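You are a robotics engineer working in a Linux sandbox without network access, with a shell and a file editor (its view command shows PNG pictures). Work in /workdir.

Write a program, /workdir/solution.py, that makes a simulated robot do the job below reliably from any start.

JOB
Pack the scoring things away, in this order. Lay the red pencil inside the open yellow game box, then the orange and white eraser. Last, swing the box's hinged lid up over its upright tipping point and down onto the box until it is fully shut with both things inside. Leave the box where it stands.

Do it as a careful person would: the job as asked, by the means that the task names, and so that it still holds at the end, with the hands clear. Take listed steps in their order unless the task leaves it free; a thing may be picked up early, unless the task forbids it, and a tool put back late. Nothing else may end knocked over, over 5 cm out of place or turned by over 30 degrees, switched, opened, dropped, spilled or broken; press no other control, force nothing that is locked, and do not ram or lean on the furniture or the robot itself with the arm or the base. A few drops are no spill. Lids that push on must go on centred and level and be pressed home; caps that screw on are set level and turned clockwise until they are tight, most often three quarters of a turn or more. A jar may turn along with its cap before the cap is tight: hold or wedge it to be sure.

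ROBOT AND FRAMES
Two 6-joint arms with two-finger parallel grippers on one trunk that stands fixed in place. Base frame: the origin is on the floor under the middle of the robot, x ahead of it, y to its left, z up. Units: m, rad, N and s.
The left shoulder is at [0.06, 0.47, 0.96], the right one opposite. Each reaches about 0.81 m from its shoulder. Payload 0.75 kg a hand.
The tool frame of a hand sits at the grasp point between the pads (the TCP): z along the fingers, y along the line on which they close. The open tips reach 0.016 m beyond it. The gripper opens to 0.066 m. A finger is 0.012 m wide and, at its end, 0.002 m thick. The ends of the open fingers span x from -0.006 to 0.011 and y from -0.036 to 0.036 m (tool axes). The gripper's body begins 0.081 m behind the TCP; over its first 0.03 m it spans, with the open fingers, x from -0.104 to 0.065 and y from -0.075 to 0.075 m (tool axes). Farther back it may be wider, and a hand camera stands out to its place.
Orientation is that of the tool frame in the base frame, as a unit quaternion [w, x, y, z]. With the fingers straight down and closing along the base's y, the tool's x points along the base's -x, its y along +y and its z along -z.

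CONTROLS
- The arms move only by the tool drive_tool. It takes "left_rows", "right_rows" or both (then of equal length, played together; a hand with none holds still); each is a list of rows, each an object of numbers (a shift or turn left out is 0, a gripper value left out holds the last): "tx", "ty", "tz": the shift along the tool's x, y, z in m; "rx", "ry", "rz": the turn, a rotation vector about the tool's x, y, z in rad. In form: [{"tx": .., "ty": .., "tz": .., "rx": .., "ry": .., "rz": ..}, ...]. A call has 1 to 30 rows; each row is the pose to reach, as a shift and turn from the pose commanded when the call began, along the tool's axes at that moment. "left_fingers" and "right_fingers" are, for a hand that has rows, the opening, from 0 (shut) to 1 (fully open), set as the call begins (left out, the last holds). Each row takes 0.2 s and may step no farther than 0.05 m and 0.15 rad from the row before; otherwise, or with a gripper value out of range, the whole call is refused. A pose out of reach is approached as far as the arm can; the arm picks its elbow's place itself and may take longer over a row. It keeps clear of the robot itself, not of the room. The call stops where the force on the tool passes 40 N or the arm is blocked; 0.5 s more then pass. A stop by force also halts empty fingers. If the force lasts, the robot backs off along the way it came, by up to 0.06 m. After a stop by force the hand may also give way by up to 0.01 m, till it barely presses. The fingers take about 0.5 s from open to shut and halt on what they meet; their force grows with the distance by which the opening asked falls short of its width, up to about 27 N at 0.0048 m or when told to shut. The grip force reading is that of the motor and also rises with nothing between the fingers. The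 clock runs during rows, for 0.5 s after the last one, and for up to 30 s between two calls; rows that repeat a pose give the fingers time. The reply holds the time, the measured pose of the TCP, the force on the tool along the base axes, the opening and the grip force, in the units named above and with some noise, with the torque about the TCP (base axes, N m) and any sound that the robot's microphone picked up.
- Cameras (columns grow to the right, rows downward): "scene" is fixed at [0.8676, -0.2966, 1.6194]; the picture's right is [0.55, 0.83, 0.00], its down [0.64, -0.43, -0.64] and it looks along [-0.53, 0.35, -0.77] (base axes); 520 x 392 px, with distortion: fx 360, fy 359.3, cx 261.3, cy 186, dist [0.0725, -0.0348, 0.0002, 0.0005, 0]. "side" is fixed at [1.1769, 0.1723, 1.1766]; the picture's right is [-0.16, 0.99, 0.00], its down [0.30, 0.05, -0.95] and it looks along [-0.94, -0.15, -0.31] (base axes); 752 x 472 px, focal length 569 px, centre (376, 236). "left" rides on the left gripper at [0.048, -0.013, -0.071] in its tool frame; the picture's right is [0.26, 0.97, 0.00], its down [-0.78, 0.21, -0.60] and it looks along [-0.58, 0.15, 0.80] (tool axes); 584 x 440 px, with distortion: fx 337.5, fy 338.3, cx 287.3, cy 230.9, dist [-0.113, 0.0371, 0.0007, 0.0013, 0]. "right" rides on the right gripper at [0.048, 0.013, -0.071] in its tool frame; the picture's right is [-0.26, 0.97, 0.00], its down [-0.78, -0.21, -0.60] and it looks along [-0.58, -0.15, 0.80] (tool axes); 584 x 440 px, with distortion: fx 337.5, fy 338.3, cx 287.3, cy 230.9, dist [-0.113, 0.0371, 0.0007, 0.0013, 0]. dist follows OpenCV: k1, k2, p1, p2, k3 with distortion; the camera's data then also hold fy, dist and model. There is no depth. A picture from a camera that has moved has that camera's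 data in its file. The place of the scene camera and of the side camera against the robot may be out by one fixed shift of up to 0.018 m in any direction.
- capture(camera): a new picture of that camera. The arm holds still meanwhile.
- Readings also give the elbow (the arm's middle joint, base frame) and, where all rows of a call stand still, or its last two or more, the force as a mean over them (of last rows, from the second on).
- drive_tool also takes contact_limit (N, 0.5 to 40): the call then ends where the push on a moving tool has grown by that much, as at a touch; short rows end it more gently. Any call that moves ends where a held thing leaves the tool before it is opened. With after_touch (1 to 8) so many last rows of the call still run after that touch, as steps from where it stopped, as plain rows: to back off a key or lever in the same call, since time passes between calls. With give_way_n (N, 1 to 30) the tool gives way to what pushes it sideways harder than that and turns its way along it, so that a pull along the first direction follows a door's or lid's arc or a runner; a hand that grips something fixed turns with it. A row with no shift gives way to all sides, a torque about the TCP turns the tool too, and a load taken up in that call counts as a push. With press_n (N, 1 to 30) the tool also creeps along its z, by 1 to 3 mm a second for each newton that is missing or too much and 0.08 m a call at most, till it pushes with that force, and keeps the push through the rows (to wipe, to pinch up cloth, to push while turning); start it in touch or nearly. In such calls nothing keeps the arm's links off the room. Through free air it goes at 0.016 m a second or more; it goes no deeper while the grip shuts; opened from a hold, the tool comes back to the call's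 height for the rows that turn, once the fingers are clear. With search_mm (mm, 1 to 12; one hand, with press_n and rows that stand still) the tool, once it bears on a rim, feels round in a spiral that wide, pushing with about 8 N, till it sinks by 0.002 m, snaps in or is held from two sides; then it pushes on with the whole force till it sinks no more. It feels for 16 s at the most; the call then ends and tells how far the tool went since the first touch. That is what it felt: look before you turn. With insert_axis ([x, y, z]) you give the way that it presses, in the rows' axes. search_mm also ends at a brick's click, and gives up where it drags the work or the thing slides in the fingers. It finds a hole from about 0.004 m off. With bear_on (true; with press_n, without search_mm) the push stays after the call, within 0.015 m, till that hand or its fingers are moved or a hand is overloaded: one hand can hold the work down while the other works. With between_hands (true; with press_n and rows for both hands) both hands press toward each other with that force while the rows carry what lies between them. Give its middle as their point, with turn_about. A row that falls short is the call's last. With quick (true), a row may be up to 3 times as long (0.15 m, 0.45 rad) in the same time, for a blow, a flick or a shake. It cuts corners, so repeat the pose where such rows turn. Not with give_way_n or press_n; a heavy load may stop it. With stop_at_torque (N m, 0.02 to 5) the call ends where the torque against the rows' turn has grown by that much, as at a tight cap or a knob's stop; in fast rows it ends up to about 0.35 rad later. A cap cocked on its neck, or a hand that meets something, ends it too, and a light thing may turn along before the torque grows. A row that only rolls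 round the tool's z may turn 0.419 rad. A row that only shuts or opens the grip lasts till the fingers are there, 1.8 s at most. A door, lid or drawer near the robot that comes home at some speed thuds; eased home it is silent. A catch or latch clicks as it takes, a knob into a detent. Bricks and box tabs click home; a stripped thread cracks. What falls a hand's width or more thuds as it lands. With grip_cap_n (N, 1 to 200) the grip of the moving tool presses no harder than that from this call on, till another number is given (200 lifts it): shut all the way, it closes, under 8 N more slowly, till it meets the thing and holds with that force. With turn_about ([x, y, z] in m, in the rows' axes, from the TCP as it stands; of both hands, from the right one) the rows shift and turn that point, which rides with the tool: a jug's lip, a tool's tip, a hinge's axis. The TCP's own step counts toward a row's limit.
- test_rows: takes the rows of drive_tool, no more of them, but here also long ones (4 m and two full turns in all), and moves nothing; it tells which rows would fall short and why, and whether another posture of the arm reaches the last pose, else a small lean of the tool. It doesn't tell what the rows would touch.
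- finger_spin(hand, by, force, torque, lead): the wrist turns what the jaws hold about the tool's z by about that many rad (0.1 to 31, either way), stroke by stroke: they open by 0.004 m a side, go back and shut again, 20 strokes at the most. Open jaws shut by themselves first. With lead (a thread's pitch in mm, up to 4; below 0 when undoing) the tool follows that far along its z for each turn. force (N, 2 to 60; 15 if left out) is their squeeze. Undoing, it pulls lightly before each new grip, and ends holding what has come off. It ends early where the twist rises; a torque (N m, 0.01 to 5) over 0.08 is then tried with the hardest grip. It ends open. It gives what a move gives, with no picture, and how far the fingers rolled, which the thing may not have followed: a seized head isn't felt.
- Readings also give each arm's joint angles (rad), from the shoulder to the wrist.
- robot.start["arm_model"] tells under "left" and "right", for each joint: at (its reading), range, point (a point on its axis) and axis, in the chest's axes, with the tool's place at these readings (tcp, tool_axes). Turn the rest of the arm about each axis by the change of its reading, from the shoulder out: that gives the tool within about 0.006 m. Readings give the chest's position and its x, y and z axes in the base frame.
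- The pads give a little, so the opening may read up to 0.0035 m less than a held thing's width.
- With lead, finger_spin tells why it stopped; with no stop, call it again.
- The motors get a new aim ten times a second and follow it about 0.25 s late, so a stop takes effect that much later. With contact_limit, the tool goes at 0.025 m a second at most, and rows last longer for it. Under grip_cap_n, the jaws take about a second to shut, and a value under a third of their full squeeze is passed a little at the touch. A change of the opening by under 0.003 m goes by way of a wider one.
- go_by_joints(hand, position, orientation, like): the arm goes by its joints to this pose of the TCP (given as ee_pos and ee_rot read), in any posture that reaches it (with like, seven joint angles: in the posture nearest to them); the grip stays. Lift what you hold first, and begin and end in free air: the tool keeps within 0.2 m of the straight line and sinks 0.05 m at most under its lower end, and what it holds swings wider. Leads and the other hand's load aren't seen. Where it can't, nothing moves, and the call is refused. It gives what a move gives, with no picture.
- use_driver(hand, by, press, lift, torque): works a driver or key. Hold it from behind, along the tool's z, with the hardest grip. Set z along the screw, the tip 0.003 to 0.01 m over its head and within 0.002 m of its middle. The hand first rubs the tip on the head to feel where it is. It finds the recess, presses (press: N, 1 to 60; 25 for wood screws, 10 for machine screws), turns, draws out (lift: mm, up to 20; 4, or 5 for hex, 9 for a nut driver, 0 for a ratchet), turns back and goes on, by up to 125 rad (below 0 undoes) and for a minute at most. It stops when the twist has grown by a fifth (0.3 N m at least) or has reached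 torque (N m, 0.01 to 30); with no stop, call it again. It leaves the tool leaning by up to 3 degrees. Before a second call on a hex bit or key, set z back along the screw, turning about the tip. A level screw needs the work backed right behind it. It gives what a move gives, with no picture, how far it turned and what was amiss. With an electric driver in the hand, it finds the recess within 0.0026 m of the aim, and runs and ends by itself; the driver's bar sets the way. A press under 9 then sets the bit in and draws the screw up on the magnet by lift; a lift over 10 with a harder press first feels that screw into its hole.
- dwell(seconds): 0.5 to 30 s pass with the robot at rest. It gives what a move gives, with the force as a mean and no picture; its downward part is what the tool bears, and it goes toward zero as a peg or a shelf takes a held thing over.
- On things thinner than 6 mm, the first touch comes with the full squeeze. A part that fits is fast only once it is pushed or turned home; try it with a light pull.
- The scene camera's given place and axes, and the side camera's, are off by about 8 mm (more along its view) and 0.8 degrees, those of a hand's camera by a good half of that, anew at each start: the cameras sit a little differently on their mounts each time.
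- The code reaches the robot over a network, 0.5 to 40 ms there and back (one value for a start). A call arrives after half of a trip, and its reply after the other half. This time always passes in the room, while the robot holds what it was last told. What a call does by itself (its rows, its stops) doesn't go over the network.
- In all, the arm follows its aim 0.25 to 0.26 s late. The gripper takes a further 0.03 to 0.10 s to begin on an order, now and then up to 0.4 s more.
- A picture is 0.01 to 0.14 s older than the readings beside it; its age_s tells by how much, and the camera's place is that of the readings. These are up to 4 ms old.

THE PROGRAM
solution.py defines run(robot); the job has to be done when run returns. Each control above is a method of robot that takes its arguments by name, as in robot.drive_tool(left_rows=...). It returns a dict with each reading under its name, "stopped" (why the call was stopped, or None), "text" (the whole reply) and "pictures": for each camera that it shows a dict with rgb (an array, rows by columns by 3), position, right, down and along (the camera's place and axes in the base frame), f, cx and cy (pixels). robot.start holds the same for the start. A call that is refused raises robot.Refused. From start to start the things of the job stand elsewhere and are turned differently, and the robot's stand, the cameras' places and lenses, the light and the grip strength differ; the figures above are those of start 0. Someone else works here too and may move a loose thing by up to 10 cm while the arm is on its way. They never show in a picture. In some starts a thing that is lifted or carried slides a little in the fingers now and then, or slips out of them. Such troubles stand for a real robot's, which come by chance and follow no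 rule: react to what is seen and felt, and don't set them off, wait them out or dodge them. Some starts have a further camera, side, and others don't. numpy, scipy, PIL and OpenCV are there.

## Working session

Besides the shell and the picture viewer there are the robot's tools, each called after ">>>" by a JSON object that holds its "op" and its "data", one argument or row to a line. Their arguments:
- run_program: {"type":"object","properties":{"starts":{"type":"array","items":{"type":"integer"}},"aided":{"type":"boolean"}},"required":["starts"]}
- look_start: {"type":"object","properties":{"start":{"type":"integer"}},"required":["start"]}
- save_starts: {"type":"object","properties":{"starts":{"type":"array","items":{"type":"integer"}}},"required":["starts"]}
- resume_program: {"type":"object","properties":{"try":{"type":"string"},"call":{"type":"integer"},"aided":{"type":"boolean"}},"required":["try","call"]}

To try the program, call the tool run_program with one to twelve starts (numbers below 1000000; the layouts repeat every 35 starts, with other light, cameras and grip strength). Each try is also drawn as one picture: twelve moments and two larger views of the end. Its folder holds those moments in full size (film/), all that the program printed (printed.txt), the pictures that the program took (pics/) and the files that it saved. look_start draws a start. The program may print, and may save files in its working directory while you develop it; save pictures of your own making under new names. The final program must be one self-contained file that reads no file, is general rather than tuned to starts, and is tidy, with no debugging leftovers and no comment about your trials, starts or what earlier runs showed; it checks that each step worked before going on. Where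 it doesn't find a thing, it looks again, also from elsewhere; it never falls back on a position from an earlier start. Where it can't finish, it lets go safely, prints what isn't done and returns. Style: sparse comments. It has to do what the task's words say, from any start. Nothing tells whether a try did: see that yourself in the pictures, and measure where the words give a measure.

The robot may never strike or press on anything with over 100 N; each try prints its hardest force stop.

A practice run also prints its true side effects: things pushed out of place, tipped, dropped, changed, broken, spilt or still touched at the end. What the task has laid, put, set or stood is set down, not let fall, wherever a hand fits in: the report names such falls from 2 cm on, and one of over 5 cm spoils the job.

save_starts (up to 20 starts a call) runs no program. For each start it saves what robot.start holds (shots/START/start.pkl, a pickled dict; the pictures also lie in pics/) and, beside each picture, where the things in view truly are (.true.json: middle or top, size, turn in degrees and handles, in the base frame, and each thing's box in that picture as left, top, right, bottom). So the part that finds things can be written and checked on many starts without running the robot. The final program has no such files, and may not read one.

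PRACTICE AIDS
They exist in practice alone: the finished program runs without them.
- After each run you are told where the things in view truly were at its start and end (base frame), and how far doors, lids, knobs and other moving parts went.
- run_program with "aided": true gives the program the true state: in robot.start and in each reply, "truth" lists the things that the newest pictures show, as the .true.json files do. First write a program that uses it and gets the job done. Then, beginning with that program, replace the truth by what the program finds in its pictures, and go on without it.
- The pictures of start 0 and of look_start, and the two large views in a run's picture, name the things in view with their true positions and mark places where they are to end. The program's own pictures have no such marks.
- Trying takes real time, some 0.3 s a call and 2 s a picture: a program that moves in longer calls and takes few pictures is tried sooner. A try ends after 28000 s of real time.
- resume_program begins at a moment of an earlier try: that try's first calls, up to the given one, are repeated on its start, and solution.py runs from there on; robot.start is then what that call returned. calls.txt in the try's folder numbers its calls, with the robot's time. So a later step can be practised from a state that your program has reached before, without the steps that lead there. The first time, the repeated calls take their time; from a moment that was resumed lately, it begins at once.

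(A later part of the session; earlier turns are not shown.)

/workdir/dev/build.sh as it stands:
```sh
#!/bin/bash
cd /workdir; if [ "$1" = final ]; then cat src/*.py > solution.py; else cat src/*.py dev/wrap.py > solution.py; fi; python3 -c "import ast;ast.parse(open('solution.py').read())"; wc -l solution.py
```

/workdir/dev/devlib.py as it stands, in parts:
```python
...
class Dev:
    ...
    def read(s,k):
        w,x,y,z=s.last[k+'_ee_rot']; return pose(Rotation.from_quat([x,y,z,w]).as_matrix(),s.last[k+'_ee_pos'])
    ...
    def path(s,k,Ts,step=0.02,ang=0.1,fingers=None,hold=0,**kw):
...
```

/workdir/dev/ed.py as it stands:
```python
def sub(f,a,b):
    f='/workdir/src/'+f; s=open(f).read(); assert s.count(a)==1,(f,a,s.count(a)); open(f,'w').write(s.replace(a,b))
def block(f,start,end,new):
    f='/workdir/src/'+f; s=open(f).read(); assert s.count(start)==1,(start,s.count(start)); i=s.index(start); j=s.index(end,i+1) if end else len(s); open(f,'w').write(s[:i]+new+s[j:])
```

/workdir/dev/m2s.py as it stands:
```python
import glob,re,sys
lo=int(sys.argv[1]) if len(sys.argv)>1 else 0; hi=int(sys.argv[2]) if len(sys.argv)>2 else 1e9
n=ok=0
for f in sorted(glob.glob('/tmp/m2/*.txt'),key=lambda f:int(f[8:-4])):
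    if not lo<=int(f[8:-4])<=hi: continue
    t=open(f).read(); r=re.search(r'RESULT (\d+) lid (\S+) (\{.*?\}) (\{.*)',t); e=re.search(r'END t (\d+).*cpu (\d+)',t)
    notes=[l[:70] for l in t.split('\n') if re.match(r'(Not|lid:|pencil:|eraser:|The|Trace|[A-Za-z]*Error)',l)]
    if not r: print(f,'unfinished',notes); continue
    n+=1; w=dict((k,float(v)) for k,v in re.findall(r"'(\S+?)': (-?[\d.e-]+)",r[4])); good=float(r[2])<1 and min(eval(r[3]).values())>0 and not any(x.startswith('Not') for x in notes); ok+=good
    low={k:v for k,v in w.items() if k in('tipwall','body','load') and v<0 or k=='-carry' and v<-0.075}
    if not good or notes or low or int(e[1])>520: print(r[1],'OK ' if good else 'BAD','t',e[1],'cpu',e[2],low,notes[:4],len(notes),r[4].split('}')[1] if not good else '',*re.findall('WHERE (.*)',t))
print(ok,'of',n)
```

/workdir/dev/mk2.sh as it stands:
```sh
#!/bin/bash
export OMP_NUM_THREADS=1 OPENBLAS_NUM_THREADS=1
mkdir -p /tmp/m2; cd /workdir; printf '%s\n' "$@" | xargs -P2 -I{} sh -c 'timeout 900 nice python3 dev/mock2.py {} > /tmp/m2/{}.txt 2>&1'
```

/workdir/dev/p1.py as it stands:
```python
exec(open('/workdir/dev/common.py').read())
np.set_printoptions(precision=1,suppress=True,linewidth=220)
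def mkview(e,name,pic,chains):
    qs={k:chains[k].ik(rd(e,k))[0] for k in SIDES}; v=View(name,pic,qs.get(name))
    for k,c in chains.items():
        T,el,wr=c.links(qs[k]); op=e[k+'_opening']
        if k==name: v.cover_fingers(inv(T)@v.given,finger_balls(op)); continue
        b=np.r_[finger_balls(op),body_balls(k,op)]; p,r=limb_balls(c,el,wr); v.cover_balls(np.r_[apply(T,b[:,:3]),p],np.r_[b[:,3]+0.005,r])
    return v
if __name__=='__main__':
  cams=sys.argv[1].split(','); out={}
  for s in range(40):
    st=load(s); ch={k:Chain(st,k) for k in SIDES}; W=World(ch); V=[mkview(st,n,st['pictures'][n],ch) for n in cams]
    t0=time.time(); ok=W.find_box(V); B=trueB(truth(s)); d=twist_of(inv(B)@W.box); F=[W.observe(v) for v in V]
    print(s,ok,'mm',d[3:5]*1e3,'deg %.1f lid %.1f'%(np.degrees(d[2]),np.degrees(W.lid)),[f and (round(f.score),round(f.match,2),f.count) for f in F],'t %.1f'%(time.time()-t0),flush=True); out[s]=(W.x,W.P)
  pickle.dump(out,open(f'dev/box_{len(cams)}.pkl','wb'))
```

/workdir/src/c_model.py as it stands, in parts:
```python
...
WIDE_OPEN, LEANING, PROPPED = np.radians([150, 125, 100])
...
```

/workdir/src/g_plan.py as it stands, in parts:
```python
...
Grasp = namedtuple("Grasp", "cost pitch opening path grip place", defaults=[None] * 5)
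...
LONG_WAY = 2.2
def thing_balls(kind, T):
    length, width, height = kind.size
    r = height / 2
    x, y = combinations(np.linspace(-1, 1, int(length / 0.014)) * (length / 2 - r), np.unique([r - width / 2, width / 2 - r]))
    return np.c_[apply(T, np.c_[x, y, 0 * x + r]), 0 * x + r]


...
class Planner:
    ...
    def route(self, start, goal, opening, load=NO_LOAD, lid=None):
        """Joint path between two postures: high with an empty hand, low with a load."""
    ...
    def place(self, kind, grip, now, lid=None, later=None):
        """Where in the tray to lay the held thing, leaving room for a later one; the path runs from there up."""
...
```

```bash
cd /workdir; grep -l "left the tool\|slipped" runs/*/trace.txt runs/*/printed.txt | cut -d/ -f2 | sort -u | while read r; do echo $r $(cat runs/$r/trace.txt runs/$r/printed.txt 2>/dev/null | grep -E "^(pencil|eraser).*(left the tool|slipped)" | sort -u | cut -c1-60); done; ls runs | wc -l; ls runs/019_start204 | head -50; grep -v observe runs/019_start204/trace.txt | cut -c1-200 | sed -n 18,70p
```

```text
013_start5 pencil: stopped in row 10 (right hand): the held thing left
013_start6 eraser: stopped in row 8 (right hand): the held thing left t
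016_start81 eraser: stopped in row 7 (left hand): the held thing left th
019_start204 eraser: stopped in row 10 (left hand): the held thing left t
111
c000.png
c001.png
c002.png
c003.png
c004.png
c005.png
c006.png
c007.png
c008.png
c009.png
c010.png
c011.png
c012.png
c013.png
c014.png
c015.png
c016.png
c017.png
c018.png
c019.png
c020.png
c021.png
c022.png
calls.txt
film
film.png
log.pkl
pics
printed.txt
solution.py
trace.txt
#52 t72 lay [place(c3.42 (0.473 0.094 0.744 22))] -> True 
#52 t72 route [[-0.3, -0.34, 1.585, 0.0, 1.6, 0.0]] -> route(c1.16 n128) 
#53 t78 route [[-0.441, 0.186, 1.768, -0.85, 0.897, -1.002]] -> route(c0.53 n64) 
#55 t81 believed [pencil, left] -> [(0.481 0.084 0.744 82) s0.65 v1.00, (0.481 0.087 0.744 84) s0.49 v0.61] 
#55 t81 locate [pencil] -> (0.481 0.084 0.744 82) 
#55 t81 route [[0.3, -0.34, 1.585, 0.0, 1.6, 0.0]] -> route(c0.52 n63) 
#58 t87 believed [eraser, scene] -> [(0.396 0.338 0.740 -28) s0.91 v1.00] 
#58 t87 believed [eraser, side] -> [(0.382 0.344 0.740 -28) s0.49 v1.00] 
#58 t87 route [[-0.239, -0.15, 2.058, -0.451, 1.275, -0.424]] -> route(c0.37 n45) 
#60 t93 believed [eraser, left] -> [(0.394 0.339 0.740 154) s0.91 v1.00] 
#60 t93 locate [eraser] -> (0.394 0.339 0.740 154) 
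#60 t93 choose [eraser, (0.394 0.339 0.740 154), 0] -> [1.2126, left, grasp(c1.21 pitch -0 open 0.050 place(c0.92 (0.406 0.109 0.744 -127)))] 
#61 t96 route [[-0.374, 0.375, 2.055, -0.0, 0.712, 0.08]] -> route(c0.52 n37) 
#63 t98 sightings [left, eraser, [0.394, 0.339, 0.74], [0.1700, 0.1700]] -> [(0.394 0.339 0.740 -28) s0.92 v1.00] 
#74 t110 touch_down [0.7400] -> 0.7413 
#74 t110 settle [left, 0.7400] -> 0.0013 
#76 t114 pick [left, eraser, (0.394 0.339 0.740 154), grasp(c1.21 pitch -0 open 0.050 place(c0.92 (0.406 0.109 0.744 -127)))] -> None 
#76 t114 place [eraser, (0.002 0.000 0.016 -180), [-0.371, 0.375, 2.048, -0.008, 0.714, 0.119]] -> place(c0.94 (0.406 0.108 0.744 -127)) 
#76 t114 route [[-0.812, 0.697, 1.373, -0.0, 1.071, 1.411], arr] -> route(c0.84 n52) 
   #77 carry/take/follow/send stopped in row 10 (left hand): the held thing left the tool; the commanded pose is now the measured one
eraser: stopped in row 10 (left hand): the held thing left the tool; the commanded pose is now the measured one
the eraser slipped out
#77 t117 route [[-0.651, 0.01, 1.789, 0.327, 1.003, 2.396]] -> route(c0.42 n36) 
#80 t124 believed [eraser, left] -> [(0.373 0.315 0.740 138) s0.91 v1.00] 
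#80 t124 locate [eraser] -> (0.373 0.315 0.740 138) 
#80 t124 choose [eraser, (0.373 0.315 0.740 138), 0] -> [1.2119, left, grasp(c1.21 pitch -0 open 0.050 place(c0.91 (0.406 0.109 0.744 -127)))] 
#81 t126 route [[-0.461, 0.354, 2.094, -0.0, 0.694, 0.272]] -> route(c0.54 n40) 
#84 t134 sightings [left, eraser, [0.373, 0.315, 0.74], [0.1700, 0.1700]] -> [(0.374 0.312 0.740 -46) s0.92 v1.00] 
#99 t150 touch_down [0.7400] -> 0.7402 
#99 t150 settle [left, 0.7400] -> 0.0002 
#101 t153 pick [left, eraser, (0.373 0.315 0.740 138), grasp(c1.21 pitch -0 open 0.050 place(c0.91 (0.406 0.109 0.744 -127)))] -> None 
#101 t153 place [eraser, (0.002 0.000 0.016 180), [-0.466, 0.333, 2.09, 0.004, 0.686, 0.322]] -> place(c0.96 (0.407 0.108 0.744 -127)) 
#101 t153 route [[-0.811, 0.699, 1.37, -0.0, 1.073, 1.412], arr] -> route(c0.78 n50) 
#104 t159 box_moved [] -> False 
#125 t180 touch_down [0.7440] -> 0.7430 
#127 t183 lay [place(c0.91 (0.406 0.109 0.744 -127))] -> True 
#127 t183 route [[-1.027, 0.36, 1.353, 0.509, 1.325, 2.117]] -> route(c0.34 n29) 
#130 t188 believed [eraser, left] -> [(0.412 0.108 0.744 54) s0.74 v1.00] 
#130 t188 locate [eraser] -> (0.412 0.108 0.744 54) 
#130 t188 best_swing [0] -> [left, swing(c0.92 e1 f-1 [[2.62, 0.49, -0.24, 0.2], [0.11, 0.63, 0.49, 0.24]])] 
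#130 t188 best_swing [0] -> [left, swing(c0.92 e1 f-1 [[2.62, 0.49, -0.24, 0.2], [0.11, 0.63, 0.49, 0.24]])] 
#130 t188 route [[-1.363, 0.365, 0.836, 0.736, 1.901, 1.406]] -> route(c0.31 n36) 
#132 t193 best_swing [0] -> [left, swing(c0.92 e1 f-1 [[2.62, 0.49, -0.24, 0.2], [0.11, 0.63, 0.49, 0.24]])] 
#133 t196 route [[-1.547, 0.348, 2.027, 1.894, 0.602, 1.839]] -> route(c0.57 n69) 
   #143 g/swing/follow/send heard: click
#145 t229 find_lid [[scene, side]] -> True  box 0.389 0.005 51.4 lid 2.0 c021 g[[0.69, 0.4]]
#145 t229 swing [0] -> None 
#145 t229 route [[-0.525, 0.7, 1.215, 0.115, 1.056, -0.573]] -> route(c0.84 n79) 
#169 t260 touch_down [0.7770, 2] -> 0.7790 
#171 t264 route [[-0.384, 0.496, 1.052, -0.746, 1.483, -1.432]] -> route(c0.26 n29) 
#173 t267 press [] -> True 
#173 t267 route [[0.3, -0.34, 1.585, 0.0, 1.6, 0.0]] -> route(c0.58 n71) 
END t 271.1 calls 174 pics 23 cpu 38
```

```bash
cd /workdir; sleep 45; python3 dev/m2s.py 1001 1001; dev/build.sh
```

```text
1001 OK  t 345 cpu 72 {'-carry': -0.2048} ['eraser: no hand can get at the eraser'] 1  {'-carry': (231, 'lay/carry/take/follow/send/drive_tool', 'lid 150', '')}
1 of 1
1724 solution.py
```

```bash
cd /workdir; cat > /tmp/e.py <<'EOF'
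exec(open('dev/ed.py').read())
block('g_plan.py','        if best.place and lid < LEANING:','    def detour','''        if best.place:
            way = self.route(best.path[-1], best.place.path[-1], kind.size[1], thing_balls(kind, best.grip), lid).cost
            if way > LONG_WAY:
                return best._replace(cost=best.cost + way - LONG_WAY if lid > LEANING else np.inf)
        return best

''')
EOF
python3 /tmp/e.py; cat dev/mk.sh; time dev/mk2.sh 1001 1014 1022 1018; python3 dev/m2s.py 1001 1022
```

```text
#!/bin/bash
export OMP_NUM_THREADS=1 OPENBLAS_NUM_THREADS=1
cd /workdir; printf '%s\n' "$@" | xargs -P2 -I{} sh -c 'python3 dev/mock.py {} > /tmp/mock_{}.txt 2>&1; cat /tmp/mock{}/trace.txt | grep "^ *#" > /tmp/mock_{}.trace; rm /tmp/mock{}/trace.txt'
for s in "$@"; do grep -E '^(RESULT|END|Not|lid:|pencil:|eraser:|The|Trace|[A-Za-z]*Error)' /tmp/mock_$s.txt | cut -c1-250; done
1001 OK  t 342 cpu 150 {'-carry': -0.1871} ['eraser: no hand can get at the eraser'] 1  {'-carry': (232, 'lay/carry/take/follow/send/drive_tool', 'lid 150', '')}
1003 OK  t 312 cpu 61 {} ['pencil: the right arm fell short'] 1 
1007 OK  t 240 cpu 37 {'body': -0.0009} ['pencil: the fingers missed the pencil'] 1  {'body': (200, 'shut/swing/follow/send/drive_tool', 'lid 0', ('stand', [0.009, -0.064, -0.088, 0.016]))}
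1013 OK  t 340 cpu 62 {'-carry': -0.0789} [] 0 
1014 OK  t 304 cpu 133 {'-carry': -0.2156} [] 0  {'-carry': (150, 'lay/carry/take/follow/send/drive_tool', 'lid 150', '')}
1018 OK  t 202 cpu 36 {'load': -0.002, '-carry': -0.0857} [] 0  {'load': (43, 'lay/carry/take/follow/send/drive_tool', 'lid 150', ''), '-carry': (43, 'lay/carry/take/follow/send/drive_tool', 'lid 150', '')}
1020 OK  t 175 cpu 26 {'tipwall': -0.0001} [] 0 
1022 OK  t 280 cpu 41 {'-carry': -0.1901} ['pencil: the pencil has moved'] 1  {'-carry': (54, 'lay/carry/take/follow/send/drive_tool', 'lid 150', '')}
22 of 22
real	3m9.152s
user	5m57.911s
sys	0m2.331s
```

```bash
cd /workdir; cat > /tmp/e.py <<'EOF'
exec(open('dev/ed.py').read())
block('g_plan.py','        if best.place:\n','    def detour','''        if best.place and lid < LEANING:
            load = thing_balls(kind, best.grip)
            if self.route(best.path[-1], best.place.path[-1], kind.size[1], load, lid).cost > LONG_WAY:
                return Grasp(np.inf)
        return best

''')
EOF
python3 /tmp/e.py; diff src/g_plan.py old/src6/g_plan.py; dev/build.sh
```

```text
98,103d97
< def let_down(edge, flip, dip, veer, radius):
<     """Poses of the fingers as they ease the lid down onto the rim and draw out from under it."""
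<     bite, out = np.r_[np.linspace(BITE, 0, 5), 0, 0], np.r_[np.zeros(5), 0.3, 0.6]
<     return fork(edge, flip, lowest_angle(dip, veer, radius, bite), dip, veer, radius, bite, 1, out)[0]
< 
< 
334,338c328
<                 if last and not end:
<                     leaving = self.world.box @ let_down(edge, flip, *shapes[:, :, None])[:, ::2]
<                     cost = np.maximum(cost, self.rate_lines(leaving, 0.04, margin=-1, lid=0, grace=0.003)[1])
<                     cost += 1.5 * (0.24 - radius) / 0.04
<                 cost += bias
---
>                 cost += bias + (1.5 * (0.24 - radius) / 0.04 if last and not end else 0)
1724 solution.py
```

>>> {"op": "run_program", "data": {
  "starts": [210,211,212,213,214,215,216,217,218,219,220,221]
}}

```text
start 210: the program ran to its end; ended at 219 s after 139 calls; force stops 0; side effects: none; picture: runs/020_start210/film.png
truly, at the start (base frame, m): pencil middle [0.521, -0.299, 0.744], turned -90.0 degrees; game box top [0.475, -0.082, 0.743], turned 87.0 degrees; eraser middle [0.543, 0.094, 0.746], turned -127.0 degrees; game box lid middle [0.209, -0.066, 0.85], turned to 150.0 degrees (shut 0.0, open 150.0)
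truly, at the end (base frame, m): pencil middle [0.478, -0.122, 0.748], turned -3.0 degrees; game box top [0.476, -0.079, 0.743], turned 87.0 degrees; eraser middle [0.405, -0.047, 0.75], turned 176.0 degrees; game box lid middle [0.482, -0.079, 0.777], turned to -0.0 degrees (shut 0.0, open 150.0); yellow-backed silver whale card middle [0.403, -0.596, 0.746]; yellow-backed red crane card middle [0.403, -0.598, 0.745]; yellow-backed speckled hen card middle [0.402, -0.6, 0.744]; yellow-backed starfish card middle [0.407, -0.603, 0.742]; yellow-backed dark blue hen card middle [0.406, -0.604, 0.741]; blue-backed golden carp card middle [0.405, -0.702, 0.746]; blue-backed grey heron card middle [0.408, -0.694, 0.744]; blue-backed green carp card middle [0.408, -0.698, 0.745]; blue-backed green snail card middle [0.406, -0.692, 0.742]
truly, parts that move: game box lid turns from 0 (shut) to 150 (open) degrees: 150 at the start, -0 to 150 on the way, -0 at the end
side True used False
END t 219.3 calls 139 pics 15 cpu 26

start 211: the program ran to its end; ended at 249 s after 150 calls; force stops 0; side effects: none; picture: runs/020_start211/film.png
truly, at the start (base frame, m): pencil middle [0.339, -0.159, 0.744], turned 165.0 degrees; game box top [0.458, -0.041, 0.743], turned -139.0 degrees; eraser middle [0.571, 0.139, 0.746], turned 124.0 degrees; game box lid middle [0.632, -0.243, 0.85], turned to 150.0 degrees (shut 0.0, open 150.0)
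truly, at the end (base frame, m): game box top [0.456, -0.037, 0.743], turned -140.0 degrees; game box lid middle [0.452, -0.032, 0.777], turned to -0.0 degrees (shut 0.0, open 150.0)
truly, parts that move: game box lid turns from 0 (shut) to 150 (open) degrees: 150 at the start, -0 to 150 on the way, -0 at the end; dial turns from 0 (shut) to 355 (open) degrees: 0 at the start, 0 to 0 on the way, 0 at the end
side True used True
eraser: the eraser has moved
END t 249.0 calls 150 pics 23 cpu 34

start 212: the program ran to its end; ended at 239 s after 132 calls; force stops 0; side effects: none; picture: runs/020_start212/film.png
truly, at the start (base frame, m): pencil middle [0.409, -0.406, 0.744], turned -75.0 degrees; game box top [0.515, -0.028, 0.743], turned 58.0 degrees; eraser middle [0.504, 0.284, 0.746], turned 151.0 degrees; game box lid middle [0.289, 0.113, 0.85], turned to 150.0 degrees (shut 0.0, open 150.0)
truly, at the end (base frame, m): pencil middle [0.535, -0.035, 0.748], turned -77.0 degrees; game box top [0.51, -0.029, 0.743], turned 57.0 degrees; eraser middle [0.459, -0.011, 0.75], turned 117.0 degrees; game box lid middle [0.515, -0.032, 0.777], turned to -0.0 degrees (shut 0.0, open 150.0); yellow-backed silver whale card middle [0.403, -0.596, 0.746]; yellow-backed red crane card middle [0.403, -0.598, 0.745]; yellow-backed speckled hen card middle [0.402, -0.6, 0.744]; yellow-backed starfish card middle [0.407, -0.603, 0.742]; yellow-backed dark blue hen card middle [0.406, -0.604, 0.741]; blue-backed grey heron card middle [0.408, -0.694, 0.744]; blue-backed golden carp card middle [0.405, -0.702, 0.746]; blue-backed green snail card middle [0.406, -0.692, 0.742]; blue-backed green carp card middle [0.408, -0.698, 0.745]; blue-backed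 blue whale card middle [0.403, -0.693, 0.741]; blue-backed golden pheasant card middle [0.407, -0.703, 0.745]; blue-backed pink moth card middle [0.4, -0.697, 0.74]
truly, parts that move: game box lid turns from 0 (shut) to 150 (open) degrees: 150 at the start, -0 to 150 on the way, -0 at the end; dial turns from 0 (shut) to 355 (open) degrees: 0 at the start, 0 to 0 on the way, 0 at the end
side True used False
END t 238.8 calls 132 pics 16 cpu 29

start 213: the program ran to its end; ended at 254 s after 144 calls; force stops 0; side effects: none; picture: runs/020_start213/film.png
truly, at the start (base frame, m): pencil middle [0.273, -0.113, 0.744], turned 129.0 degrees; game box top [0.457, -0.035, 0.743], turned -135.0 degrees; eraser middle [0.482, 0.142, 0.746], turned 97.0 degrees; game box lid middle [0.646, -0.223, 0.85], turned to 150.0 degrees (shut 0.0, open 150.0)
truly, at the end (base frame, m): pencil middle [0.418, -0.054, 0.748], turned 135.0 degrees; game box top [0.454, -0.025, 0.743], turned -136.0 degrees; eraser middle [0.43, 0.028, 0.75], turned 134.0 degrees; game box lid middle [0.45, -0.021, 0.777], turned to -0.0 degrees (shut 0.0, open 150.0)
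truly, parts that move: game box lid turns from 0 (shut) to 150 (open) degrees: 150 at the start, -0 to 150 on the way, -0 at the end; dial turns from 0 (shut) to 355 (open) degrees: 0 at the start, 0 to 0 on the way, 0 at the end
side True used False
pencil: the pencil has moved
END t 253.8 calls 144 pics 17 cpu 29

start 214: the program ran to its end; ended at 237 s after 134 calls; force stops 0; side effects: none; picture: runs/020_start214/film.png
truly, at the start (base frame, m): pencil middle [0.325, -0.351, 0.744], turned -161.0 degrees; game box top [0.387, 0.068, 0.743], turned -138.0 degrees; eraser middle [0.331, 0.286, 0.746], turned -162.0 degrees; game box lid middle [0.565, -0.13, 0.85], turned to 150.0 degrees (shut 0.0, open 150.0); game box middle [0.387, 0.068, 0.758], turned -138.0 degrees
truly, at the end (base frame, m): game box top [0.388, 0.073, 0.743], turned -138.0 degrees; game box lid middle [0.384, 0.078, 0.777], turned to -0.0 degrees (shut 0.0, open 150.0); yellow-backed silver whale card middle [0.303, -0.596, 0.746]; yellow-backed starfish card middle [0.307, -0.603, 0.742]; blue-backed grey heron card middle [0.308, -0.694, 0.744]; blue-backed green carp card middle [0.308, -0.698, 0.745]; blue-backed golden carp card middle [0.305, -0.702, 0.746]; blue-backed golden pheasant card middle [0.307, -0.703, 0.745]; blue-backed brown snail card middle [0.308, -0.706, 0.744]
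truly, parts that move: game box lid turns from 0 (shut) to 150 (open) degrees: 150 at the start, -0 to 150 on the way, -0 at the end; dial turns from 0 (shut) to 355 (open) degrees: 0 at the start, 0 to 0 on the way, 0 at the end
side True used True
END t 237.1 calls 134 pics 21 cpu 34

start 215: the program ran to its end; ended at 237 s after 131 calls; force stops 0; side effects: none; picture: runs/020_start215/film.png
truly, at the start (base frame, m): pencil middle [0.467, -0.171, 0.744], turned -52.0 degrees; game box top [0.498, 0.077, 0.743], turned 115.0 degrees; eraser middle [0.392, 0.316, 0.746], turned 143.0 degrees; game box lid middle [0.256, -0.034, 0.85], turned to 150.0 degrees (shut 0.0, open 150.0); yellow-backed silver whale card middle [0.353, -0.446, 0.746]; yellow-backed red crane card middle [0.353, -0.448, 0.745]; yellow-backed golden moth card middle [0.351, -0.447, 0.744]; yellow-backed speckled hen card middle [0.352, -0.45, 0.744]; yellow-backed night moth card middle [0.35, -0.447, 0.743]; yellow-backed sand crab card middle [0.348, -0.449, 0.742]; yellow-backed turtle card middle [0.346, -0.451, 0.741]; yellow-backed starfish card middle [0.357, -0.453, 0.742]; yellow-backed purple crab card middle [0.344, -0.449, 0.74]; yellow-backed dark blue hen card middle [0.356, -0.454, 0.741]; blue-backed golden carp card middle [0.355, -0.552, 0.746]; blue-backed green carp card middle [0.358, -0.548, 0.745]
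truly, at the end (base frame, m): pencil middle [0.513, 0.031, 0.748], turned -155.0 degrees; game box top [0.501, 0.073, 0.743], turned 116.0 degrees; eraser middle [0.474, 0.093, 0.75], turned 26.0 degrees; game box lid middle [0.506, 0.076, 0.777], turned to -0.0 degrees (shut 0.0, open 150.0); blue-backed golden carp card middle [0.355, -0.552, 0.746]; blue-backed green carp card middle [0.358, -0.548, 0.745]; blue-backed grey heron card middle [0.358, -0.544, 0.744]; blue-backed green snail card middle [0.356, -0.542, 0.742]; blue-backed blue whale card middle [0.353, -0.543, 0.741]; blue-backed squid card middle [0.351, -0.557, 0.741]; yellow-backed silver whale card middle [0.353, -0.446, 0.746]; yellow-backed red crane card middle [0.353, -0.448, 0.745]; yellow-backed speckled hen card middle [0.352, -0.45, 0.744]; yellow-backed starfish card middle [0.357, -0.453, 0.742]; yellow-backed sand crab card middle [0.348, -0.449, 0.742]; yellow-backed dark blue hen card middle [0.356, -0.454, 0.741]
truly, parts that move: game box lid turns from 0 (shut) to 150 (open) degrees: 150 at the start, -0 to 150 on the way, -0 at the end; dial turns from 0 (shut) to 355 (open) degrees: 0 at the start, 0 to 0 on the way, 0 at the end
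side True used False
END t 236.8 calls 131 pics 17 cpu 29

start 216: the program ran to its end; ended at 225 s after 140 calls; force stops 0; side effects: none; picture: runs/020_start216/film.png
truly, at the start (base frame, m): pencil middle [0.518, -0.37, 0.744], turned 143.0 degrees; game box top [0.497, -0.161, 0.743], turned 95.0 degrees; eraser middle [0.437, 0.044, 0.746], turned 79.0 degrees; game box lid middle [0.232, -0.186, 0.85], turned to 150.0 degrees (shut 0.0, open 150.0)
truly, at the end (base frame, m): game box top [0.496, -0.155, 0.743], turned 96.0 degrees; eraser middle [0.554, -0.129, 0.75], turned 5.0 degrees; game box lid middle [0.502, -0.155, 0.777], turned to -0.0 degrees (shut 0.0, open 150.0)
truly, parts that move: game box lid turns from 0 (shut) to 150 (open) degrees: 150 at the start, -0 to 150 on the way, -0 at the end; dial turns from 0 (shut) to 355 (open) degrees: 0 at the start, 0 to 0 on the way, 0 at the end
side True used True
END t 224.8 calls 140 pics 21 cpu 35

start 217: the program ran to its end; ended at 391 s after 200 calls; force stops 0; side effects: none; picture: runs/020_start217/film.png
truly, at the start (base frame, m): pencil middle [0.319, -0.337, 0.744], turned -59.0 degrees; game box top [0.445, 0.021, 0.743], turned 32.0 degrees; eraser middle [0.32, 0.265, 0.746], turned -1.0 degrees; game box lid middle [0.303, 0.246, 0.85], turned to 150.0 degrees (shut 0.0, open 150.0)
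truly, at the end (base frame, m): pencil middle [0.42, -0.015, 0.748], turned -56.0 degrees; game box top [0.457, 0.019, 0.743], turned 34.0 degrees; eraser middle [0.45, 0.065, 0.75], turned -56.0 degrees; game box lid middle [0.46, 0.015, 0.777], turned to -0.0 degrees (shut 0.0, open 150.0); yellow-backed silver whale card middle [0.353, -0.646, 0.746]; yellow-backed golden moth card middle [0.351, -0.647, 0.744]; yellow-backed night moth card middle [0.35, -0.647, 0.743]; yellow-backed speckled hen card middle [0.352, -0.65, 0.744]; yellow-backed starfish card middle [0.357, -0.653, 0.742]; yellow-backed purple crab card middle [0.344, -0.649, 0.74]; yellow-backed dark blue hen card middle [0.356, -0.654, 0.741]
truly, parts that move: game box lid turns from 0 (shut) to 150 (open) degrees: 150 at the start, -0 to 150 on the way, -0 at the end; dial turns from 0 (shut) to 355 (open) degrees: 0 at the start, 0 to 0 on the way, 0 at the end
side True used False
eraser: the eraser has moved
END t 391.4 calls 200 pics 29 cpu 59

start 218: the program ran to its end; ended at 212 s after 127 calls; force stops 0; side effects: none; picture: runs/020_start218/film.png
truly, at the start (base frame, m): pencil middle [0.532, -0.375, 0.744], turned 30.0 degrees; game box top [0.5, -0.108, 0.743], turned 80.0 degrees; eraser middle [0.544, 0.123, 0.746], turned 12.0 degrees; game box lid middle [0.238, -0.064, 0.85], turned to 150.0 degrees (shut 0.0, open 150.0)
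truly, at the end (base frame, m): pencil middle [0.496, -0.146, 0.748], turned -8.0 degrees; game box top [0.499, -0.103, 0.743], turned 80.0 degrees; eraser middle [0.469, -0.044, 0.75], turned -10.0 degrees; game box lid middle [0.505, -0.104, 0.777], turned to -0.0 degrees (shut 0.0, open 150.0)
truly, parts that move: game box lid turns from 0 (shut) to 150 (open) degrees: 150 at the start, -0 to 150 on the way, -0 at the end; dial turns from 0 (shut) to 355 (open) degrees: 0 at the start, 0 to 0 on the way, 0 at the end
side True used False
END t 211.8 calls 127 pics 15 cpu 26

start 219: the program ran to its end; ended at 256 s after 153 calls; force stops 0; side effects: none; picture: runs/020_start219/film.png
truly, at the start (base frame, m): pencil middle [0.379, -0.306, 0.744], turned 46.0 degrees; game box top [0.466, -0.076, 0.743], turned 91.0 degrees; eraser middle [0.578, 0.203, 0.746], turned 67.0 degrees; game box lid middle [0.2, -0.082, 0.85], turned to 150.0 degrees (shut 0.0, open 150.0); game box middle [0.466, -0.076, 0.758], turned 91.0 degrees
truly, at the end (base frame, m): game box top [0.467, -0.075, 0.743], turned 92.0 degrees; eraser middle [0.419, -0.027, 0.75], turned 0.0 degrees; game box lid middle [0.472, -0.075, 0.777], turned to -0.0 degrees (shut 0.0, open 150.0); yellow-backed silver whale card middle [0.403, -0.597, 0.746]; yellow-backed red crane card middle [0.402, -0.598, 0.745]; yellow-backed speckled hen card middle [0.401, -0.6, 0.744]; yellow-backed starfish card middle [0.406, -0.603, 0.742]; yellow-backed dark blue hen card middle [0.405, -0.604, 0.741]; blue-backed grey heron card middle [0.407, -0.694, 0.744]; blue-backed golden carp card middle [0.404, -0.702, 0.746]; blue-backed green snail card middle [0.405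, -0.692, 0.742]; blue-backed green carp card middle [0.407, -0.698, 0.745]; blue-backed blue whale card middle [0.402, -0.693, 0.741]; blue-backed golden pheasant card middle [0.407, -0.703, 0.745]
truly, parts that move: game box lid turns from 0 (shut) to 150 (open) degrees: 150 at the start, -0 to 150 on the way, -0 at the end
side True used True
pencil: the pencil is not under the hand
END t 255.5 calls 153 pics 23 cpu 41

start 220: the program ran to its end; ended at 305 s after 172 calls; force stops 0; side effects: none; picture: runs/020_start220/film.png
truly, at the start (base frame, m): pencil middle [0.325, -0.178, 0.744], turned -96.0 degrees; game box top [0.566, -0.034, 0.743], turned 162.0 degrees; eraser middle [0.677, 0.252, 0.746], turned -94.0 degrees; game box lid middle [0.481, -0.286, 0.85], turned to 150.0 degrees (shut 0.0, open 150.0)
truly, at the end (base frame, m): game box top [0.568, -0.042, 0.743], turned 163.0 degrees; game box lid middle [0.569, -0.036, 0.777], turned to -0.0 degrees (shut 0.0, open 150.0)
truly, parts that move: game box lid turns from 0 (shut) to 150 (open) degrees: 150 at the start, -0 to 150 on the way, -0 at the end; dial turns from 0 (shut) to 355 (open) degrees: 0 at the start, 0 to 0 on the way, 0 at the end
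side True used True
pencil: the pencil has moved
END t 305.5 calls 172 pics 23 cpu 42

start 221: the program ran to its end; ended at 277 s after 153 calls; force stops 0; side effects: none; picture: runs/020_start221/film.png
truly, at the start (base frame, m): pencil middle [0.417, -0.302, 0.744], turned -10.0 degrees; game box top [0.457, 0.019, 0.743], turned 88.0 degrees; eraser middle [0.424, 0.236, 0.746], turned 178.0 degrees; game box lid middle [0.191, 0.026, 0.85], turned to 150.0 degrees (shut 0.0, open 150.0)
truly, at the end (base frame, m): game box top [0.458, 0.022, 0.743], turned 88.0 degrees; game box lid middle [0.464, 0.022, 0.777], turned to -0.0 degrees (shut 0.0, open 150.0); yellow-backed silver whale card middle [0.303, -0.597, 0.746]; blue-backed grey heron card middle [0.307, -0.694, 0.744]; blue-backed green carp card middle [0.307, -0.698, 0.745]; blue-backed golden carp card middle [0.304, -0.702, 0.746]; blue-backed golden pheasant card middle [0.307, -0.703, 0.745]; blue-backed brown snail card middle [0.307, -0.706, 0.744]
truly, parts that move: game box lid turns from 0 (shut) to 150 (open) degrees: 150 at the start, -0 to 150 on the way, -0 at the end; dial turns from 0 (shut) to 355 (open) degrees: 0 at the start, 0 to 0 on the way, 0 at the end
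side True used True
eraser: the eraser has moved
eraser: no hand can get at the eraser
END t 276.9 calls 153 pics 24 cpu 45
```

```bash
cd /workdir; cat dev/chk.py; python3 dev/chk.py 020_start211 020_start214 020_start216 020_start219 020_start220 020_start221
```

```text
exec(open('/workdir/dev/common.py').read())
ims=[]
for d in sys.argv[1:]:
    D=pickle.load(open('runs/'+d+'/log.pkl','rb')); L=D['log']
    k=max(i for i,e in enumerate(L) if 'look_at' in e['tag'] and 'look_at_box' not in e['tag'])
    for e in (L[k],L[-1]):
        im=bgr(cv2.imread('runs/'+d+'/'+e['file'])[:,:,::-1]); cv2.putText(im,d,(5,30),0,1,(0,255,0),2); ims.append(im)
sheet(ims,4,'/tmp/a.png',(330,248))
```

View /tmp/a.png

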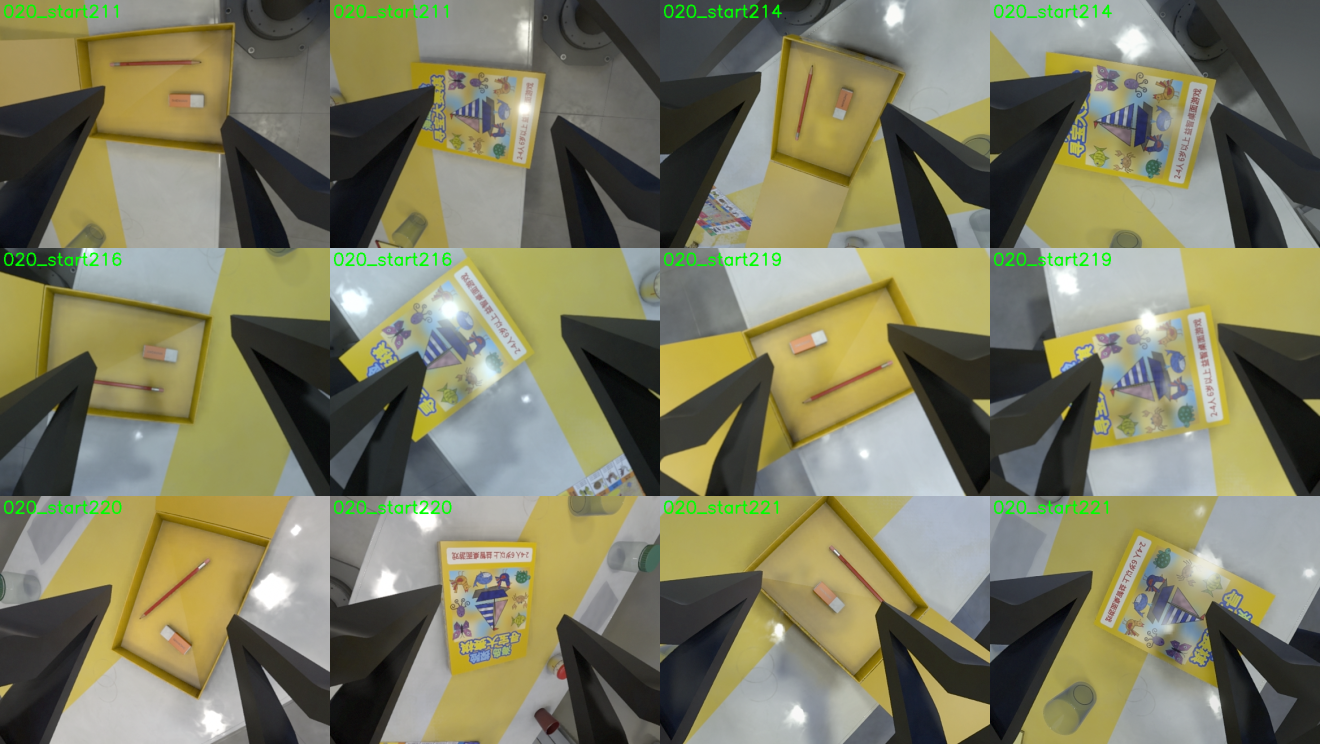

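```bash
cd /workdir; cat dev/boxmove.py; for r in 020_start213 020_start217 020_start220; do echo $r; grep -E "observe|find_lid|swing \[|press|lay " runs/$r/trace.txt | grep -v best_swing | cut -c1-130; done
```

```text
exec(open('/workdir/dev/p1.py').read().split("if __name__")[0])
for d in sys.argv[1:]:
    D=runlog('runs/'+d); st=D['start']; ch={k:Chain(st,k) for k in SIDES}; L=D['log']; ref=L[min(6,len(L)-1)]['x']; out=[]; first=None
    for i,e in enumerate(L[:60]):
        if e['cam']!='scene': continue
        W=World(ch); W.x=ref.copy(); W.x[:4]=L[min(i+2,len(L)-1)]['x'][:4]; W.P=np.diag(np.r_[0.008**2,0.008**2,0.02**2,0.03**2,np.full(36,1e-10)]); v=mkview(e,'scene',e['pic'],ch)
        f=W.observe(v); f=W.observe(v); c=apply(W.box,[0.14,0,0])
        first=first if first is not None else np.r_[c[:2],W.x[2]]
        out.append('c%d#%d %s(%.1f %.1f %.1f°)'%(i,e['n'],'' if f else '?',*((c[:2]-first[:2])*1e3),np.degrees(W.x[2]-first[2])))
    print(d,' '.join(out))
020_start213
#4 t7 observe [scene] -> fit(185 0.83 n349)  box 0.556 -0.137 135.3 lid 149.6 c001 g[]
#6 t16 observe [right] -> fit(95 0.81 n190)  box 0.557 -0.127 135.0 lid 149.9 c002 g[[0.8, 0.12]]
#9 t23 observe [right] -> None  box 0.557 -0.127 135.0 lid 149.9 c003 g[[0.8, 0.13]]
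#13 t30 observe [right] -> fit(101 0.79 n210)  box 0.560 -0.132 135.1 lid 149.6 c004 g[[0.8, 0.13]]
#16 t36 observe [right] -> None  box 0.560 -0.132 135.1 lid 149.6 c005 g[[0.8, 0.13]]
#31 t55 observe [scene] -> fit(125 0.81 n244)  box 0.561 -0.131 135.1 lid 149.8 c006 g[[0.8, 0.13]]
#47 t72 lay [place(c0.60 (0.430 -0.064 0.744 -45))] -> True 
#50 t76 observe [right] -> fit(161 0.80 n326)  box 0.560 -0.131 135.1 lid 149.8 c007 g[[0.8, 0.13]]
#52 t82 observe [scene] -> fit(185 0.83 n349)  box 0.560 -0.131 135.1 lid 149.9 c008 g[[0.8, 0.13]]
#54 t90 observe [left] -> fit(88 0.72 n216)  box 0.559 -0.131 135.4 lid 150.0 c009 g[[0.8, 0.13]]
#57 t96 observe [left] -> fit(68 0.67 n187)  box 0.560 -0.133 135.4 lid 150.0 c010 g[[0.8, 0.13]]
#76 t121 observe [scene] -> fit(161 0.82 n312)  box 0.560 -0.132 135.4 lid 150.1 c011 g[[0.8, 0.13]]
#96 t142 lay [place(c0.52 (0.439 0.018 0.744 -45))] -> True 
#99 t148 observe [left] -> fit(129 0.83 n255)  box 0.560 -0.131 135.4 lid 149.8 c012 g[[0.8, 0.13]]
#104 t166 observe [right] -> fit(180 0.82 n352)  box 0.558 -0.131 135.3 lid 149.8 c013 g[[0.8, 0.13]]
#109 t182 observe [right] -> fit(116 0.74 n266)  box 0.559 -0.131 135.4 lid 149.8 c014 g[[0.8, 0.12]]
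#118 t208 find_lid [[scene]] -> True  box 0.559 -0.128 134.8 lid 0.2 c015 g[[0.8, 0.12]]
#118 t208 swing [0] -> None 
#142 t246 observe [left] -> fit(89 0.63 n276)  box 0.560 -0.129 134.6 lid -0.0 c016 g[[0.8, 0.12]]
#142 t246 press [] -> True 
020_start217
#4 t5 observe [scene] -> fit(143 0.88 n246)  box 0.368 0.121 301.9 lid 150.1 c001 g[]
#6 t13 observe [right] -> fit(64 0.78 n143)  box 0.369 0.140 302.1 lid 149.5 c002 g[]
#9 t19 observe [right] -> None  box 0.369 0.140 302.1 lid 149.5 c003 g[]
#24 t42 observe [scene] -> fit(106 0.87 n184)  box 0.370 0.139 302.1 lid 149.6 c004 g[]
#40 t59 lay [place(c1.16 (0.425 0.009 0.744 -73))] -> True 
#43 t62 observe [right] -> fit(126 0.87 n224)  box 0.374 0.137 302.2 lid 149.6 c005 g[]
#45 t69 observe [scene] -> fit(142 0.88 n244)  box 0.374 0.137 302.3 lid 149.6 c006 g[]
#47 t74 observe [right] -> fit(129 0.79 n264)  box 0.374 0.136 302.3 lid 149.6 c007 g[]
#50 t83 observe [left] -> fit(102 0.76 n228)  box 0.375 0.140 302.2 lid 149.6 c008 g[[0.63, 0.25]]
#53 t94 observe [left] -> fit(159 0.79 n340)  box 0.372 0.139 302.4 lid 149.3 c009 g[[0.62, 0.24]]
#57 t104 observe [left] -> fit(105 0.76 n236)  box 0.371 0.137 302.5 lid 149.6 c010 g[[0.62, 0.24]]
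#64 t118 find_lid [[scene]] -> True  box 0.373 0.138 302.1 lid 99.8 c011 g[[0.62, 0.24]]
#64 t118 swing [1.7453] -> None 
#67 t123 observe [left] -> fit(39 0.72 n95)  box 0.373 0.137 302.2 lid 99.8 c012 g[[0.62, 0.24]]
#70 t132 observe [left] -> None  box 0.373 0.137 302.2 lid 99.8 c013 g[[0.62, 0.24]]
#97 t165 lay [place(c2.65 (0.463 0.352 0.740 -120))] -> False 
#100 t169 observe [left] -> fit(61 0.74 n138)  box 0.373 0.137 302.3 lid 99.9 c014 g[[0.62, 0.24]]
#102 t176 observe [left] -> fit(114 0.63 n354)  box 0.373 0.137 302.2 lid 100.0 c015 g[[0.62, 0.24]]
#105 t183 observe [left] -> fit(78 0.74 n179)  box 0.373 0.137 302.2 lid 100.2 c016 g[[0.62, 0.24]]
#112 t197 find_lid [[scene]] -> True  box 0.374 0.136 302.4 lid 149.6 c017 g[[0.62, 0.25]]
#112 t197 swing [2.6180] -> None 
#115 t207 observe [left] -> fit(35 0.83 n66)  box 0.375 0.135 302.3 lid 149.8 c018 g[[0.62, 0.25]]
#119 t222 observe [left] -> None  box 0.375 0.135 302.3 lid 149.8 c019 g[[0.62, 0.25]]
#123 t228 observe [left] -> fit(37 0.81 n75)  box 0.374 0.134 302.3 lid 149.8 c020 g[[0.62, 0.25]]
#126 t233 observe [left] -> None  box 0.374 0.134 302.3 lid 149.8 c021 g[[0.62, 0.25]]
#142 t256 observe [scene] -> fit(140 0.86 n252)  box 0.374 0.134 302.3 lid 149.8 c022 g[[0.62, 0.25]]
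#153 t269 lay [place(c0.55 (0.440 0.070 0.744 -58))] -> True 
#156 t276 observe [left] -> fit(112 0.79 n231)  box 0.373 0.134 302.3 lid 149.6 c023 g[[0.62, 0.25]]
#159 t292 observe [right] -> fit(188 0.82 n367)  box 0.374 0.136 302.5 lid 149.3 c024 g[[0.62, 0.25]]
#162 t300 observe [right] -> fit(47 0.77 n100)  box 0.375 0.135 302.5 lid 149.4 c025 g[[0.62, 0.25]]
#171 t328 find_lid [[scene]] -> True  box 0.379 0.135 303.0 lid 95.6 c026 g[[0.62, 0.25]]
#175 t345 observe [left] -> None  box 0.379 0.135 303.0 lid 95.6 c027 g[[0.62, 0.25]]
#175 t345 find_lid [[left, scene]] -> True  box 0.380 0.135 303.5 lid -0.1 c027 g[[0.62, 0.25]]
#175 t345 swing [0] -> None 
#199 t386 observe [right] -> fit(72 0.84 n147)  box 0.381 0.135 303.6 lid -0.3 c028 g[[0.62, 0.25]]
#199 t386 press [] -> True 
020_start220
#6 t5 observe [scene] -> fit(190 0.80 n381)  box 0.509 -0.165 71.3 lid 149.7 c003 g[]
#6 t5 observe [side] -> fit(146 0.71 n358)  box 0.509 -0.165 71.3 lid 149.5 c003 g[]
#8 t20 observe [right] -> fit(86 0.72 n217)  box 0.517 -0.163 71.3 lid 149.5 c004 g[]
#11 t28 observe [right] -> None  box 0.517 -0.163 71.3 lid 149.5 c005 g[]
#15 t38 observe [right] -> fit(123 0.81 n242)  box 0.519 -0.161 71.3 lid 149.5 c006 g[]
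#18 t48 observe [right] -> None  box 0.519 -0.161 71.3 lid 149.5 c007 g[]
#46 t84 observe [scene] -> fit(154 0.78 n318)  box 0.520 -0.161 71.3 lid 149.6 c009 g[]
#46 t84 observe [side] -> fit(113 0.70 n285)  box 0.519 -0.161 71.3 lid 149.4 c009 g[]
#64 t103 lay [place(c1.08 (0.543 -0.021 0.744 71))] -> True 
#68 t113 observe [right] -> fit(130 0.80 n261)  box 0.520 -0.160 71.3 lid 149.4 c010 g[]
#71 t120 observe [scene] -> fit(190 0.80 n381)  box 0.520 -0.160 71.3 lid 149.5 c012 g[]
#71 t120 observe [side] -> fit(158 0.75 n358)  box 0.520 -0.160 71.3 lid 149.3 c012 g[]
#73 t128 observe [left] -> fit(110 0.75 n255)  box 0.520 -0.163 71.3 lid 149.3 c013 g[]
#77 t141 observe [left] -> fit(13 0.70 n36)  box 0.521 -0.164 71.2 lid 149.3 c014 g[]
#107 t176 observe [scene] -> fit(147 0.77 n317)  box 0.521 -0.164 71.2 lid 149.4 c016 g[]
#107 t176 observe [side] -> fit(136 0.73 n319)  box 0.521 -0.164 71.2 lid 149.3 c016 g[]
#127 t197 lay [place(c1.98 (0.568 0.047 0.744 -34))] -> True 
#130 t204 observe [left] -> fit(150 0.85 n273)  box 0.521 -0.164 71.2 lid 149.3 c017 g[]
#134 t221 observe [right] -> fit(181 0.85 n332)  box 0.521 -0.163 71.2 lid 149.3 c018 g[]
#137 t228 observe [right] -> fit(85 0.82 n165)  box 0.521 -0.164 71.3 lid 149.4 c019 g[]
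#147 t255 find_lid [[scene, side]] -> True  box 0.526 -0.171 72.6 lid 0.4 c021 g[]
#147 t255 swing [0] -> None 
#171 t299 observe [left] -> fit(98 0.70 n249)  box 0.526 -0.172 72.6 lid -0.0 c022 g[]
#171 t299 press [] -> True 
```

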